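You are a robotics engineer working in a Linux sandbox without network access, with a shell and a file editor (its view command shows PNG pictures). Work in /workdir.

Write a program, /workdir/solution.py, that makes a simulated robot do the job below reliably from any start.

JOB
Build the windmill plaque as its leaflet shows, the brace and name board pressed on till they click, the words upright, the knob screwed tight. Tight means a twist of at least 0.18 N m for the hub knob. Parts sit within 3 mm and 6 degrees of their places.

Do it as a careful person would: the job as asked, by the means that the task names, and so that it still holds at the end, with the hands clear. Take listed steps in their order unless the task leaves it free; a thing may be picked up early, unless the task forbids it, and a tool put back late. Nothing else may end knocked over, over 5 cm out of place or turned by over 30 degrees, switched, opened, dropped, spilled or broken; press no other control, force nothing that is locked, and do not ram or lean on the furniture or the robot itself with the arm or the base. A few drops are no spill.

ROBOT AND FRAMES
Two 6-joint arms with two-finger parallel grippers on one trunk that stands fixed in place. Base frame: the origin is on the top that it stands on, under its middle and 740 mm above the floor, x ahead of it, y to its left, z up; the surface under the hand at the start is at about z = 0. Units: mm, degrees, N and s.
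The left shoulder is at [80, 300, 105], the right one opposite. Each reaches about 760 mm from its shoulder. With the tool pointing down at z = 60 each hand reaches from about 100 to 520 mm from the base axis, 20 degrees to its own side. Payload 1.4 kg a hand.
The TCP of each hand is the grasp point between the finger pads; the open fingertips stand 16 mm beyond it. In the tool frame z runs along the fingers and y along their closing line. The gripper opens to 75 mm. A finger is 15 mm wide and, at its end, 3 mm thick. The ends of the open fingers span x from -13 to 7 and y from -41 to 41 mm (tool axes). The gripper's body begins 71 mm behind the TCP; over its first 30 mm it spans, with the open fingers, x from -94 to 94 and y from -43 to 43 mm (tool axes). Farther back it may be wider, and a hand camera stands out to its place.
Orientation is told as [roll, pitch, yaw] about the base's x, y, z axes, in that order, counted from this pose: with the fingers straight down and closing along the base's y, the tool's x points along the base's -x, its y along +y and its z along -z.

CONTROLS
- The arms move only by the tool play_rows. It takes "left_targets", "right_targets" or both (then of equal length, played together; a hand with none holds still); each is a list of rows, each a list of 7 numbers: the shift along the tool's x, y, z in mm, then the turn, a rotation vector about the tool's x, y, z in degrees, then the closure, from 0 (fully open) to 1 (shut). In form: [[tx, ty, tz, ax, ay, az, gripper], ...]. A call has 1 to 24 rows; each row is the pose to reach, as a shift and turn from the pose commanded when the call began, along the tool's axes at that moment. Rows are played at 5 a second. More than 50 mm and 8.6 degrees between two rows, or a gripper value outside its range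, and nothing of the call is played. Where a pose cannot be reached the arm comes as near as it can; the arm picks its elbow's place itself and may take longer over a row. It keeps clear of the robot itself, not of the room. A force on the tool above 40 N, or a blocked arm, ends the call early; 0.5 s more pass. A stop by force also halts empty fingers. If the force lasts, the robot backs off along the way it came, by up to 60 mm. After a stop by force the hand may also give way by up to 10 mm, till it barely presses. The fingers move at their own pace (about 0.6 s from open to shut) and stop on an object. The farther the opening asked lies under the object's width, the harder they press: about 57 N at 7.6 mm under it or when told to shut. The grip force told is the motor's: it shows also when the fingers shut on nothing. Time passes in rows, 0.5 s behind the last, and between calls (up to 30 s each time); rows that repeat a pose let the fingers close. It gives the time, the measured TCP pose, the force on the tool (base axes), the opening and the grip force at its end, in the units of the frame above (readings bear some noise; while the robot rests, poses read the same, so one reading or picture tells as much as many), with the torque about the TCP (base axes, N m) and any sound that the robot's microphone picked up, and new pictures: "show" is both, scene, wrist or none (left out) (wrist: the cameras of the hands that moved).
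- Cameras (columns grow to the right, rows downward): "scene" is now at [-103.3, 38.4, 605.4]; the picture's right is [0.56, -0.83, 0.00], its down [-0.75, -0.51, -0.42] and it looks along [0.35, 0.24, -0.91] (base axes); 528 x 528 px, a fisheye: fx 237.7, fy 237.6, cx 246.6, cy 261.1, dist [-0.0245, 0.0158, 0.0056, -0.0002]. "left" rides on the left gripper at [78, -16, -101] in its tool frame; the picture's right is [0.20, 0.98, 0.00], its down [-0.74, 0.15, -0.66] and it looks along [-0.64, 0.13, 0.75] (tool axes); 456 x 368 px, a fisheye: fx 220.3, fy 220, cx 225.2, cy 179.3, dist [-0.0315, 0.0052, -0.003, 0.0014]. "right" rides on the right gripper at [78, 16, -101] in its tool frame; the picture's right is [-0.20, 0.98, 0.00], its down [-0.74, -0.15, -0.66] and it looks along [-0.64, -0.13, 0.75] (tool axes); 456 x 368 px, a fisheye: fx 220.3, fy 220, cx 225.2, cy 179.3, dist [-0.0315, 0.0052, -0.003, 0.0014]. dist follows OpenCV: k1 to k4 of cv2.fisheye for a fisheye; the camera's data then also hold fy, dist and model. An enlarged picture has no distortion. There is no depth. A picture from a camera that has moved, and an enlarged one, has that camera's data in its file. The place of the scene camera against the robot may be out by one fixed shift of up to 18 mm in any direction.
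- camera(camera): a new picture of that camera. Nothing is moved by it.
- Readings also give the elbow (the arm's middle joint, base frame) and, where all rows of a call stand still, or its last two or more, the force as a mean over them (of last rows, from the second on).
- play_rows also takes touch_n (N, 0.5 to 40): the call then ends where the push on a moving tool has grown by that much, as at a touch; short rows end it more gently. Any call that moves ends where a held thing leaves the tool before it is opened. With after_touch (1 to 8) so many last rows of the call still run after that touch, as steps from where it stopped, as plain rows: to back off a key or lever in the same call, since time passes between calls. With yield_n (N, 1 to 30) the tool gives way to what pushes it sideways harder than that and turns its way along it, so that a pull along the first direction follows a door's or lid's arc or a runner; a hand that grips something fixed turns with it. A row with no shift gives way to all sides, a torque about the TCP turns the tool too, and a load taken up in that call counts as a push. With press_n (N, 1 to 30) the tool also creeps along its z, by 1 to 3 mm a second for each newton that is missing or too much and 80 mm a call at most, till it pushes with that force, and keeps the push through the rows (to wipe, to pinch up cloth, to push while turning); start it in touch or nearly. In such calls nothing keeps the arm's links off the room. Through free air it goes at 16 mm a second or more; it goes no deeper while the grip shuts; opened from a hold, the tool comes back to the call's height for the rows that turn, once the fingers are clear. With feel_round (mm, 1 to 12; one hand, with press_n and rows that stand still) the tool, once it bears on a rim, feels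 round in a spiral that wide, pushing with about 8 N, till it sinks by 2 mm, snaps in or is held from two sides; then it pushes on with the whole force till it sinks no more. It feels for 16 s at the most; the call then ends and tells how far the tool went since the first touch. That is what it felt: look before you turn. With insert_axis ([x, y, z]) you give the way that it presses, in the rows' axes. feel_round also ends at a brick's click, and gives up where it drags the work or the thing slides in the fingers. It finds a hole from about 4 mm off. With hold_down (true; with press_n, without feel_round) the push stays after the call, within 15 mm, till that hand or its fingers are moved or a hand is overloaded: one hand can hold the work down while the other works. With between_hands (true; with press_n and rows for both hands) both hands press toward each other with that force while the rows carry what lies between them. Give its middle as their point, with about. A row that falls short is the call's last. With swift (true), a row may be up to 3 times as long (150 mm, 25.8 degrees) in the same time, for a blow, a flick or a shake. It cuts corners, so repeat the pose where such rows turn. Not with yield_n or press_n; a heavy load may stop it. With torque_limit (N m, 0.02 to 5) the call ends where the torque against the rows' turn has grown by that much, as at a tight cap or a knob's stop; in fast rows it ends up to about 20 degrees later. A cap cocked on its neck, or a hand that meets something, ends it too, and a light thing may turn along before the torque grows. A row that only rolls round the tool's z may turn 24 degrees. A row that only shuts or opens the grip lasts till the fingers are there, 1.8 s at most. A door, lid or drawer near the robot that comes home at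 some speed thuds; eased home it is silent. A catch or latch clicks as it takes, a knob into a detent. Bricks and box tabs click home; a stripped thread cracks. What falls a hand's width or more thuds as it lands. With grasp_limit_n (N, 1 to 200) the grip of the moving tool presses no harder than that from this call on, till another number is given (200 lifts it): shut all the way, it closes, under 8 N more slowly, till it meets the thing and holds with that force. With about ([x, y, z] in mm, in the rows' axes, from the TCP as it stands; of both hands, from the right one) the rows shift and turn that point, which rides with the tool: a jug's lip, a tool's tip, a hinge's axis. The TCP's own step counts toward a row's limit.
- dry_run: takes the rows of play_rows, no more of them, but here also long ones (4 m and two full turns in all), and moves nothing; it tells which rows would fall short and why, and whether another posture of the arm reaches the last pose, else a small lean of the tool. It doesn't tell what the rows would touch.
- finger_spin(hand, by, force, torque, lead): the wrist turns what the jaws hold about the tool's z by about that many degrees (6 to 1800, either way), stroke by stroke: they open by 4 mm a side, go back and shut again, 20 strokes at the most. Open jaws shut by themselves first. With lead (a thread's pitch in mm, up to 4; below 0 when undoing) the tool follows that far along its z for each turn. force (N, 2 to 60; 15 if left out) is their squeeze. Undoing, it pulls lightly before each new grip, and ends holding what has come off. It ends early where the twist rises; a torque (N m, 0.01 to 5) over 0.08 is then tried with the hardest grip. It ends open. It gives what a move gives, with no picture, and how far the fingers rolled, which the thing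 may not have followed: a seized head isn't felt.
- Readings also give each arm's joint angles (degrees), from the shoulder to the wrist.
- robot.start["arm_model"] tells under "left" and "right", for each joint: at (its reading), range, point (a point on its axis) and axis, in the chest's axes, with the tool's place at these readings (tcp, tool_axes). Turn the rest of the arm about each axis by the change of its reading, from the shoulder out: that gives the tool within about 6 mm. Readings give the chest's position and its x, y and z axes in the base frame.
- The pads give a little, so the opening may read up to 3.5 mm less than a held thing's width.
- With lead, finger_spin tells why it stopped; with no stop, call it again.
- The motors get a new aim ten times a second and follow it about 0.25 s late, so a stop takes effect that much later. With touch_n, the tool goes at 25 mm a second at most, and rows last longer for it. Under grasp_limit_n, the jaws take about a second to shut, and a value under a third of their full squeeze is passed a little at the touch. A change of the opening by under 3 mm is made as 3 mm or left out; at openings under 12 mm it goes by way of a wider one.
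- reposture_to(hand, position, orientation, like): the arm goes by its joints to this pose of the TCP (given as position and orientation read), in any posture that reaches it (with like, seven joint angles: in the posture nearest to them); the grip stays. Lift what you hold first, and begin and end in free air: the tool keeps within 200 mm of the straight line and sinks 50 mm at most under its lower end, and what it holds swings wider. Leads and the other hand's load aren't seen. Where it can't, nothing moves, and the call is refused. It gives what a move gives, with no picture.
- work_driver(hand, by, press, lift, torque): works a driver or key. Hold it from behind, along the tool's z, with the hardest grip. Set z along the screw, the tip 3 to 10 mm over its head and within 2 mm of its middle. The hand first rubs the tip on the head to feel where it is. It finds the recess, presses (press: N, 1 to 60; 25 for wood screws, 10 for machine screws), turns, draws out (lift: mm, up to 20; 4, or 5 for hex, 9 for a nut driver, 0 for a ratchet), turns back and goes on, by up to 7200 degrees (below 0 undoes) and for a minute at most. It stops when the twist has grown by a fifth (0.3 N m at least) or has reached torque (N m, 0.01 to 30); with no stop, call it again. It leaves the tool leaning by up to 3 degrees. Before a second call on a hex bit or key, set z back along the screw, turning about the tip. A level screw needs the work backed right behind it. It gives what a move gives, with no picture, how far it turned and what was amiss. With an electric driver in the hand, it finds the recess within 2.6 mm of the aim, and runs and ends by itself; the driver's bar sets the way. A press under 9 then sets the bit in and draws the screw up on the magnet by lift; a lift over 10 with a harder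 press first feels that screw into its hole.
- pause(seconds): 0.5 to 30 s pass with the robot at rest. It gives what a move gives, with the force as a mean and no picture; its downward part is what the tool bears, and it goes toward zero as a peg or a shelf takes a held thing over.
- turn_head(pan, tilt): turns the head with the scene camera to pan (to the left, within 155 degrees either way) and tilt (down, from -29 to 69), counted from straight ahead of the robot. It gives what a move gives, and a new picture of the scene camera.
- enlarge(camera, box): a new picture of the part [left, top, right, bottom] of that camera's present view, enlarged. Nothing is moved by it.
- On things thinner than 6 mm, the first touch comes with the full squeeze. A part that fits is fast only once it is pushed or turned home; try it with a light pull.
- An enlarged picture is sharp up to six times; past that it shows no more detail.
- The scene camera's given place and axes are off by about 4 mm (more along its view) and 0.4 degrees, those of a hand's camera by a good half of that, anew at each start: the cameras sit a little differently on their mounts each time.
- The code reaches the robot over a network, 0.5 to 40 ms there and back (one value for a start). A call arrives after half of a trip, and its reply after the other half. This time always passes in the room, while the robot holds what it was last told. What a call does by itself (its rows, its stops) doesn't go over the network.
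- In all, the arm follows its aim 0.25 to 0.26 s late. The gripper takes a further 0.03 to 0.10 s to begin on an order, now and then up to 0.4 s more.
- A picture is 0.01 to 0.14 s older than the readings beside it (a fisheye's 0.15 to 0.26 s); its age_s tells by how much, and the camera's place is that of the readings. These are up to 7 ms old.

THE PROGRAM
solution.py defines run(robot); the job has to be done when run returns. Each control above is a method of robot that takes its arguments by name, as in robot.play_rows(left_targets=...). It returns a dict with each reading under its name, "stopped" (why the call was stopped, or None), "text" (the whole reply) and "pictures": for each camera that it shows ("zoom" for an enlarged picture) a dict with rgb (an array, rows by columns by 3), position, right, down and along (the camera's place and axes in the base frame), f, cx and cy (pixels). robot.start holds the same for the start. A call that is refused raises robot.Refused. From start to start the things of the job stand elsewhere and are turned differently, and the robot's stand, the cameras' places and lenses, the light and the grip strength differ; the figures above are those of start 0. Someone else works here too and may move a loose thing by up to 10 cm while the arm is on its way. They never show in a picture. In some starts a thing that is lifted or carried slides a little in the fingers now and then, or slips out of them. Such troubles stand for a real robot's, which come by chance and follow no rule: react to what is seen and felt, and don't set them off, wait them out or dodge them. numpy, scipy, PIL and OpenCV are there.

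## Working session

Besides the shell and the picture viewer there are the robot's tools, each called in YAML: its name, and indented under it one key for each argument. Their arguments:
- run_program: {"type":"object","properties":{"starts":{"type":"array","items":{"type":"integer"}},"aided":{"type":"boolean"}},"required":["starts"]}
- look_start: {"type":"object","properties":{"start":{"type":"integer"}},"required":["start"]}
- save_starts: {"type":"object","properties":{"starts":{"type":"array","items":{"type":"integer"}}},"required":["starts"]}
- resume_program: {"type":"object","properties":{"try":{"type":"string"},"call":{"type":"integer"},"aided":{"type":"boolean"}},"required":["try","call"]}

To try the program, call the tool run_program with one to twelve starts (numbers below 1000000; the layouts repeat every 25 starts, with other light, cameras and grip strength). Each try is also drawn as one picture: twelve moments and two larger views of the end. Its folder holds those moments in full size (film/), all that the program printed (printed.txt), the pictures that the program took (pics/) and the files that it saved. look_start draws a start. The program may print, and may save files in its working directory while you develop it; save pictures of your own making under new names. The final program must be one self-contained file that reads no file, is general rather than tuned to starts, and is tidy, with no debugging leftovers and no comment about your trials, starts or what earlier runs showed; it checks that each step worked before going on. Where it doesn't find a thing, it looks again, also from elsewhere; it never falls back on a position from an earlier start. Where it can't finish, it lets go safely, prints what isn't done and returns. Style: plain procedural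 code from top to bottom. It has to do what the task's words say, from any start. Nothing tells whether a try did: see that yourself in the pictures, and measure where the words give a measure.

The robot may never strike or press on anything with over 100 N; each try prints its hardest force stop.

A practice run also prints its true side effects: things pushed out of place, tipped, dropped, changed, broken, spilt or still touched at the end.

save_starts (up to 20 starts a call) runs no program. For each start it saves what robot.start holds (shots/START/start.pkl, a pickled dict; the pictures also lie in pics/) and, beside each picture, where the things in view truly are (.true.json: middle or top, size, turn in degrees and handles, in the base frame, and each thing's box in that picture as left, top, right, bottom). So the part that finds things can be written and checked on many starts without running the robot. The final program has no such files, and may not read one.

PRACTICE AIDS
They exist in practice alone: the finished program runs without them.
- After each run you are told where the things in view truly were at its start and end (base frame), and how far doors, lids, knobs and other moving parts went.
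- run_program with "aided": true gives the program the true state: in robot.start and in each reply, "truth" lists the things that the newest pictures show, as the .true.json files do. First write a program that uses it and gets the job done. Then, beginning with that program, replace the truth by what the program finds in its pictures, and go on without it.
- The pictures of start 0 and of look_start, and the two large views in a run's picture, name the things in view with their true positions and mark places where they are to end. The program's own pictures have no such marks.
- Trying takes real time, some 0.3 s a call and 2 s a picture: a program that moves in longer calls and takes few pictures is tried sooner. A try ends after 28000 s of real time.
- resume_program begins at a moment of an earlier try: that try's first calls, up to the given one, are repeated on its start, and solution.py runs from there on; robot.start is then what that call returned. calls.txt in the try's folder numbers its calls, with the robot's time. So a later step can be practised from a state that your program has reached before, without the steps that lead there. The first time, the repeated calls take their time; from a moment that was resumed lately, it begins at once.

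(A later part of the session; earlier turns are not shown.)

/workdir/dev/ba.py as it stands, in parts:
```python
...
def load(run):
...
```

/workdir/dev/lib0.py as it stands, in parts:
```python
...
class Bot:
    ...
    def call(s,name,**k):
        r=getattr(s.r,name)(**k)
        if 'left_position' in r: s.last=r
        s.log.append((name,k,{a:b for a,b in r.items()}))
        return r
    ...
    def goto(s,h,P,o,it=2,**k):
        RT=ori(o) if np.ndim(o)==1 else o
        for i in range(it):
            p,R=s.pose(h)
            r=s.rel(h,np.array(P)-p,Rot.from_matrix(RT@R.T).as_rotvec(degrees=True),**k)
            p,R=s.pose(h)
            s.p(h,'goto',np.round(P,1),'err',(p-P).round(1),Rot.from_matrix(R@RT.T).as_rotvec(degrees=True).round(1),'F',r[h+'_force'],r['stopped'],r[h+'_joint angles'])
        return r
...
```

```bash
. /workdir/dev/rc; cat lib0.py; ls ../runs | tr '\n' ' '; sed -n 1,12p ../runs/009_start2/calls.txt | cut -c1-300
```

```text
import numpy as np, pickle, math
from scipy.spatial.transform import Rotation as Rot
R0=np.diag([-1.,1,-1])
def ori(o): return Rot.from_euler('xyz',o,degrees=True).as_matrix()@R0
def unori(R): return Rot.from_matrix(R@R0).as_euler('xyz',degrees=True)
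class Bot:
    def __init__(s,robot):
        s.r=robot; s.last=robot.start; s.g={'left':0.,'right':0.}; s.log=[]; s.f=open('log.txt','w')
    def p(s,*a): print(*a,file=s.f,flush=True)
    def pose(s,h): return np.array(s.last[h+'_position'],float), ori(s.last[h+'_orientation'])
    def call(s,name,**k):
        r=getattr(s.r,name)(**k)
        if 'left_position' in r: s.last=r
        s.log.append((name,k,{a:b for a,b in r.items()}))
        return r
    def rel(s,h,d,rv=(0,0,0),step=30,astep=7,hold=1,**k):
        p,R=s.pose(h); d=R.T@np.array(d,float); rv=R.T@np.array(rv,float)
        n=int(min(24-hold,max(1,math.ceil(np.linalg.norm(d)/step),math.ceil(np.linalg.norm(rv)/astep))))
        rows=[[*(d*i/n),*(rv*i/n),s.g[h]] for i in list(range(1,n+1))+[n]*hold]
        return s.call('play_rows',**{h+'_targets':[[float(x) for x in r] for r in rows]},**k)
    def goto(s,h,P,o,it=2,**k):
        RT=ori(o) if np.ndim(o)==1 else o
        for i in range(it):
            p,R=s.pose(h)
            r=s.rel(h,np.array(P)-p,Rot.from_matrix(RT@R.T).as_rotvec(degrees=True),**k)
            p,R=s.pose(h)
            s.p(h,'goto',np.round(P,1),'err',(p-P).round(1),Rot.from_matrix(R@RT.T).as_rotvec(degrees=True).round(1),'F',r[h+'_force'],r['stopped'],r[h+'_joint angles'])
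        return r
    def grip(s,h,g,**k):
        s.g[h]=g
        r=s.rel(h,[0,0,0],hold=0,**k); s.p('grip',r[h+'_width'],r[h+'_grasp_force']); return r
    def save(s): pickle.dump(s.log,open('log.pkl','wb'))
def proj(pic,P):
    P=np.atleast_2d(P)-pic['position']
    c=np.c_[P@pic['right'],P@pic['down'],P@pic['along']]
    if pic.get('model')=='fisheye':
        r=np.hypot(c[:,0],c[:,1])+1e-9; th=np.arctan2(r,c[:,2]); k=pic['dist']
        d=th*(1+k[0]*th**2+k[1]*th**4+k[2]*th**6+k[3]*th**8)/r
    else: d=1/c[:,2]
    return np.c_[pic['cx']+pic['f']*d*c[:,0],pic['cy']+pic.get('fy',pic['f'])*d*c[:,1]]
def shot(b,h,pts=(),half=45):
    pic=b.call('camera',camera=h)['pictures'][h]
    H,W=pic['rgb'].shape[:2]
    for P in pts:
        u,v=proj(pic,np.array(P[:3],float))[0]; hh=P[3] if len(P)>3 else half
        u=np.clip(u,hh,W-hh);v=np.clip(v,hh,H-hh)
        b.call('enlarge',camera=h,box=[int(u-hh),int(v-hh),int(u+hh),int(v+hh)])
002_start1 003_start1 004_start1 005_start1 006_start1 006_start7 007_start1 008_start1 008_start13 008_start2 008_start5 009_start0 009_start10 009_start11 009_start12 009_start15 009_start16 009_start19 009_start2 009_start3 009_start4 009_start6 009_start8 010_start0 010_start10 010_start3 010_start8 1 1.3 s turn_head
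2 3.3 s play_rows
3 5.2 s play_rows
4 5.2 s camera
5 5.2 s enlarge
6 5.2 s enlarge
7 5.3 s enlarge
8 5.3 s enlarge
9 8.6 s play_rows
10 8.6 s camera
11 10.6 s play_rows
12 10.6 s camera
```

```bash
. /workdir/dev/rc; cat > ../solution.py <<'E'
import sys,os; sys.path.insert(0,'/workdir/dev')
from lib0 import *
def run(robot):
    b=Bot(robot);h='left'
    b.goto(h,[360,180,130],[0,0,0],it=2)
    cmd=np.zeros(3);out=[]
    def rows(ds,tag):
        nonlocal cmd
        r=b.call('play_rows',left_targets=[[float(-d[0]),float(d[1]),float(-d[2]),0,0,0,0] for d in ds]);cmd=cmd+ds[-1]
        out.append((tag,cmd.copy(),np.array(r['left_position']),np.array(r['left_orientation']),np.array(r['left_joint angles']),np.array(r['left_force'])))
    for ax in range(3):
        e=np.eye(3)[ax]
        for sg,n in((1,14),(-1,28),(1,14)):
            for i in range(n): rows([sg*.5*e],'ramp%d'%ax)
    rng=np.random.default_rng(0)
    for mode in('plain','dither'):
      for i in range(14):
        t=rng.uniform(-4,4,3)-cmd
        if mode=='plain': rows([t,t],mode)
        else: rows([t+a*np.array([math.cos(k*2.1),math.sin(k*2.1),0]) for k,a in enumerate(np.linspace(5,0,12))],mode)
    for i in range(10):
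        t=rng.uniform(-3,3,3)*[1,1,0]-cmd
        rows([t+[0,0,15],t+[0,0,15]],'up');rows([np.array([0,0,-5.*k]) for k in(1,2,3,3)],'down')
    pickle.dump(out,open('out.pkl','wb'))
E
```

```text
(no output)
```

run_program:
  starts: [1,2]

```text
start 1: the program ran to its end; ended at 201 s after 218 calls; force stops 0; side effects: none; picture: runs/011_start1/film.png
truly, at the start (base frame, mm): pallet plaque middle [340.0, -20.0, 52.0], turned -90.0 degrees; tower leg middle [430.0, 181.0, 15.0], turned -1.0 degrees; tower leg middle [430.0, 135.0, 15.0], turned 1.0 degrees; slotted wheel middle [477.0, 385.0, 17.0], turned 150.0 degrees; red windmill sail middle [201.0, -196.0, 19.0], turned 1.0 degrees; silver windmill sail middle [479.0, -220.0, 19.0], turned -85.0 degrees; red windmill sail middle [221.0, -350.0, 19.0], turned -87.0 degrees; silver windmill sail middle [307.0, -220.0, 19.0], turned -89.0 degrees; red windmill sail middle [307.0, -350.0, 19.0], turned -91.0 degrees; silver windmill sail middle [258.0, -444.0, 19.0], turned 179.0 degrees; red windmill sail middle [393.0, -220.0, 19.0], turned -95.0 degrees; silver windmill sail middle [409.0, -366.0, 19.0], turned 3.0 degrees; white hub cover middle [216.0, 358.0, 15.0], turned -103.0 degrees; tower brace middle [305.0, 175.0, 15.0], turned -86.0 degrees; red name board middle [290.0, 320.0, 15.0], turned -93.0 degrees; hub knob middle [167.0, 156.0, 20.0], turned -110.0 degrees
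truly, at the end (base frame, mm): pallet plaque middle [340.0, -20.0, 52.0], turned -90.0 degrees; tower leg middle [430.0, 181.0, 15.0], turned -1.0 degrees; tower leg middle [430.0, 135.0, 15.0], turned 1.0 degrees; slotted wheel middle [477.0, 385.0, 17.0], turned 150.0 degrees; red windmill sail middle [201.0, -196.0, 19.0], turned 1.0 degrees; silver windmill sail middle [479.0, -220.0, 19.0], turned -85.0 degrees; red windmill sail middle [221.0, -350.0, 19.0], turned -87.0 degrees; silver windmill sail middle [307.0, -220.0, 19.0], turned -89.0 degrees; red windmill sail middle [307.0, -350.0, 19.0], turned -91.0 degrees; silver windmill sail middle [258.0, -444.0, 19.0], turned 179.0 degrees; red windmill sail middle [393.0, -220.0, 19.0], turned -95.0 degrees; silver windmill sail middle [409.0, -366.0, 19.0], turned 3.0 degrees; white hub cover middle [216.0, 358.0, 15.0], turned -103.0 degrees; tower brace middle [305.0, 175.0, 15.0], turned -86.0 degrees; red name board middle [290.0, 320.0, 15.0], turned -93.0 degrees; hub knob middle [167.0, 156.0, 20.0], turned -110.0 degrees

start 2: the program ran to its end; ended at 200 s after 218 calls; force stops 0; side effects: none; picture: runs/011_start2/film.png
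truly, at the start (base frame, mm): pallet plaque middle [340.0, -119.0, 52.0], turned -89.0 degrees; tower leg middle [428.0, 82.0, 15.0], turned 0.0 degrees; tower leg middle [428.0, 36.0, 15.0], turned 2.0 degrees; slotted wheel middle [465.0, 263.0, 17.0], turned -105.0 degrees; red windmill sail middle [206.0, -328.0, 19.0], turned 159.0 degrees; silver windmill sail middle [481.0, -318.0, 19.0], turned -84.0 degrees; red windmill sail middle [193.0, -448.0, 19.0], turned 86.0 degrees; silver windmill sail middle [309.0, -320.0, 19.0], turned -88.0 degrees; red windmill sail middle [320.0, -521.0, 19.0], turned 73.0 degrees; silver windmill sail middle [412.0, -430.0, 19.0], turned 82.0 degrees; red windmill sail middle [395.0, -319.0, 19.0], turned -94.0 degrees; silver windmill sail middle [517.0, -469.0, 19.0], turned 42.0 degrees; white hub cover middle [217.0, 284.0, 15.0], turned -45.0 degrees; tower brace middle [303.0, 75.0, 15.0], turned -85.0 degrees; red name board middle [204.0, 203.0, 15.0], turned -9.0 degrees; hub knob middle [220.0, 144.0, 24.0], turned 10.0 degrees
truly, at the end (base frame, mm): pallet plaque middle [340.0, -119.0, 52.0], turned -89.0 degrees; tower leg middle [428.0, 82.0, 15.0], turned 0.0 degrees; tower leg middle [428.0, 36.0, 15.0], turned 2.0 degrees; slotted wheel middle [465.0, 263.0, 17.0], turned -105.0 degrees; red windmill sail middle [206.0, -328.0, 19.0], turned 159.0 degrees; silver windmill sail middle [481.0, -318.0, 19.0], turned -84.0 degrees; red windmill sail middle [193.0, -448.0, 19.0], turned 86.0 degrees; silver windmill sail middle [309.0, -320.0, 19.0], turned -88.0 degrees; red windmill sail middle [320.0, -521.0, 19.0], turned 73.0 degrees; silver windmill sail middle [412.0, -430.0, 19.0], turned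 82.0 degrees; red windmill sail middle [395.0, -319.0, 19.0], turned -94.0 degrees; silver windmill sail middle [517.0, -469.0, 19.0], turned 42.0 degrees; white hub cover middle [217.0, 284.0, 15.0], turned -45.0 degrees; tower brace middle [303.0, 75.0, 15.0], turned -85.0 degrees; red name board middle [204.0, 203.0, 15.0], turned -9.0 degrees; hub knob middle [220.0, 144.0, 24.0], turned 10.0 degrees
```

```bash
. /workdir/dev/rc; python3 - <<'E'
import pickle,numpy as np
np.set_printoptions(suppress=True,precision=1,linewidth=220)
for s in(1,2):
    o=pickle.load(open(f'../runs/011_start{s}/out.pkl','rb'))
    ref=np.mean([p-c for t,c,p,*_ in o if t=='dither'],axis=0)
    print('start',s,ref)
    for ax in range(3):
        r=[(c[ax],(p-ref)[ax]) for t,c,p,*_ in o if t=='ramp%d'%ax]
        print('ramp',ax,np.array([b for a,b in r]))
    for m in('plain','dither','down'):
        e=np.array([p-ref-c for t,c,p,*_ in o if t==m]);print(m,'mean',e.mean(0),'sd',e.std(0), 'ori sd',np.array([x[3] for x in o if x[0]==m]).std(0))
        if m=='down': print(e.T);print(np.array([c for t,c,*_ in o if t==m]).T)
E
```

```text
start 1 [360.9 179.3 129. ]
ramp 0 [-0.7  0.2  0.2  2.   2.1  2.4  2.4  3.6  3.7  4.5  5.6  5.6  5.7  7.   6.8  5.1  4.7  4.7  3.7  3.7  3.7  3.7  3.4  2.   1.   0.6  0.6 -0.6 -0.7 -1.  -2.1 -2.4 -2.7 -2.8 -4.1 -4.1 -4.6 -4.9 -4.9 -4.9 -5.9 -7.  -7.
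 -6.5 -6.6 -6.2 -6.1 -5.5 -4.2 -2.7 -2.8 -2.  -1.9 -1.9 -0.6 -0.6]
ramp 1 [ 0.5  0.5  1.6  1.3  1.3  1.9  3.1  3.3  3.5  4.5  5.6  6.1  6.1  7.2  6.5  6.   6.3  5.9  5.1  3.7  2.9  2.7  2.7  2.8  2.8  1.5  0.2  0.2 -0.4 -0.9 -1.5 -2.  -2.4 -2.7 -3.5 -3.8 -4.1 -4.3 -4.3 -4.9 -5.1 -6.3 -5.9
 -5.4 -5.4 -5.4 -4.4 -3.2 -3.1 -2.8 -2.7 -2.7 -2.7 -1.1 -1.1 -1.1]
ramp 2 [ 0.2  0.2  0.8  0.8  2.2  2.2  3.3  2.8  3.3  4.9  5.9  6.   6.   6.   6.   5.9  5.9  5.9  4.3  4.3  3.5  3.2  2.3  1.4  0.2  0.   0.  -0.9 -0.9 -0.7 -1.1 -1.1 -2.1 -3.7 -3.8 -4.3 -5.5 -5.5 -5.3 -6.4 -6.6 -6.8 -6.7
 -6.  -5.7 -4.9 -4.9 -4.5 -4.3 -3.9 -3.  -2.4 -1.6 -1.2 -0.2  0.7]
plain mean [-0.5  0.3  0.2] sd [0.8 0.5 0.9] ori sd [0.  0.1 0.1]
dither mean [ 0. -0.  0.] sd [0.5 0.3 0.5] ori sd [0.1 0.1 0. ]
down mean [-0.3  0.1  0. ] sd [0.7 0.6 0.6] ori sd [0.  0.1 0.1]
[[ 0.6 -1.5 -0.3  0.2  0.5 -0.1 -0.  -0.8 -0.1 -1.5]
 [ 0.2 -0.1  0.1 -0.8 -0.1  1.5  0.5 -0.1  0.2  0.1]
 [-0.3 -0.2  0.  -0.4 -0.9  0.2  0.7 -0.8  0.9  0.8]]
[[-0.5  2.6  2.6  2.2 -2.1  1.9  1.8  0.2 -2.8 -2.8]
 [ 1.4 -2.3  2.8  2.9  2.8 -0.1  2.5 -0.3  1.4  1.3]
 [ 0.   0.   0.   0.   0.   0.   0.   0.   0.   0. ]]
start 2 [361.1 179.5 130.7]
ramp 0 [-0.5  0.1  0.6  2.2  2.4  2.9  3.4  3.7  4.2  4.3  5.3  5.8  6.5  7.1  7.1  5.2  5.3  5.   4.9  3.8  3.6  3.1  3.   1.7  1.7  1.7  1.3  1.3 -0.  -0.5 -1.3 -1.3 -2.8 -2.9 -3.8 -3.9 -5.1 -5.3 -5.2 -6.7 -6.7 -6.8 -6.8
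 -7.2 -6.9 -5.3 -4.1 -4.  -2.7 -2.2 -1.9 -1.4 -1.2 -0.7 -0.7 -0.2]
ramp 1 [ 0.2  0.2  1.4  1.4  2.   2.   3.   3.   4.2  5.2  5.3  5.3  6.6  7.   6.9  6.2  6.   5.3  5.1  4.8  4.6  3.5  2.7  2.3  2.1  0.8  0.8 -0.1  0.  -1.  -1.5 -1.5 -1.5 -1.7 -1.7 -3.  -3.  -4.3 -4.6 -5.8 -6.  -6.2 -6.2
 -5.7 -5.3 -4.8 -4.2 -4.2 -3.1 -3.1 -3.1 -2.6 -2.6 -1.1 -1.1  0. ]
ramp 2 [-0.  -0.   1.7  1.6  2.1  2.6  3.5  3.5  4.2  5.5  5.5  5.5  6.4  6.9  6.7  5.9  5.9  4.8  4.8  3.8  3.8  3.4  3.4  2.5  2.3  1.8  1.8  0.4  0.4  0.1 -1.5 -1.6 -1.6 -2.7 -2.6 -3.7 -3.7 -4.1 -5.2 -5.2 -5.6 -6.3 -6.4
 -6.  -6.  -6.  -4.6 -4.6 -3.9 -2.6 -2.6 -2.6 -2.1 -1.   0.2  0.3]
plain mean [0.1 0.2 0. ] sd [0.6 0.7 0.7] ori sd [0.  0.1 0.1]
dither mean [-0. -0. -0.] sd [0.5 0.4 0.5] ori sd [0.  0.1 0.1]
down mean [-0.4  0.6 -0.3] sd [0.5 0.4 0.6] ori sd [0.  0.  0.1]
[[-1.3 -0.2 -1.2 -0.  -0.7 -0.1  0.1 -0.2 -0.4  0.2]
 [ 0.3  1.   0.5  1.   1.1  1.2 -0.3  0.4  0.3  0.3]
 [-0.6 -1.6  0.6 -0.1 -0.7 -0.8 -0.2  0.1 -0.   0.6]]
[[-0.5  2.6  2.6  2.2 -2.1  1.9  1.8  0.2 -2.8 -2.8]
 [ 1.4 -2.3  2.8  2.9  2.8 -0.1  2.5 -0.3  1.4  1.3]
 [ 0.   0.   0.   0.   0.   0.   0.   0.   0.   0. ]]
```

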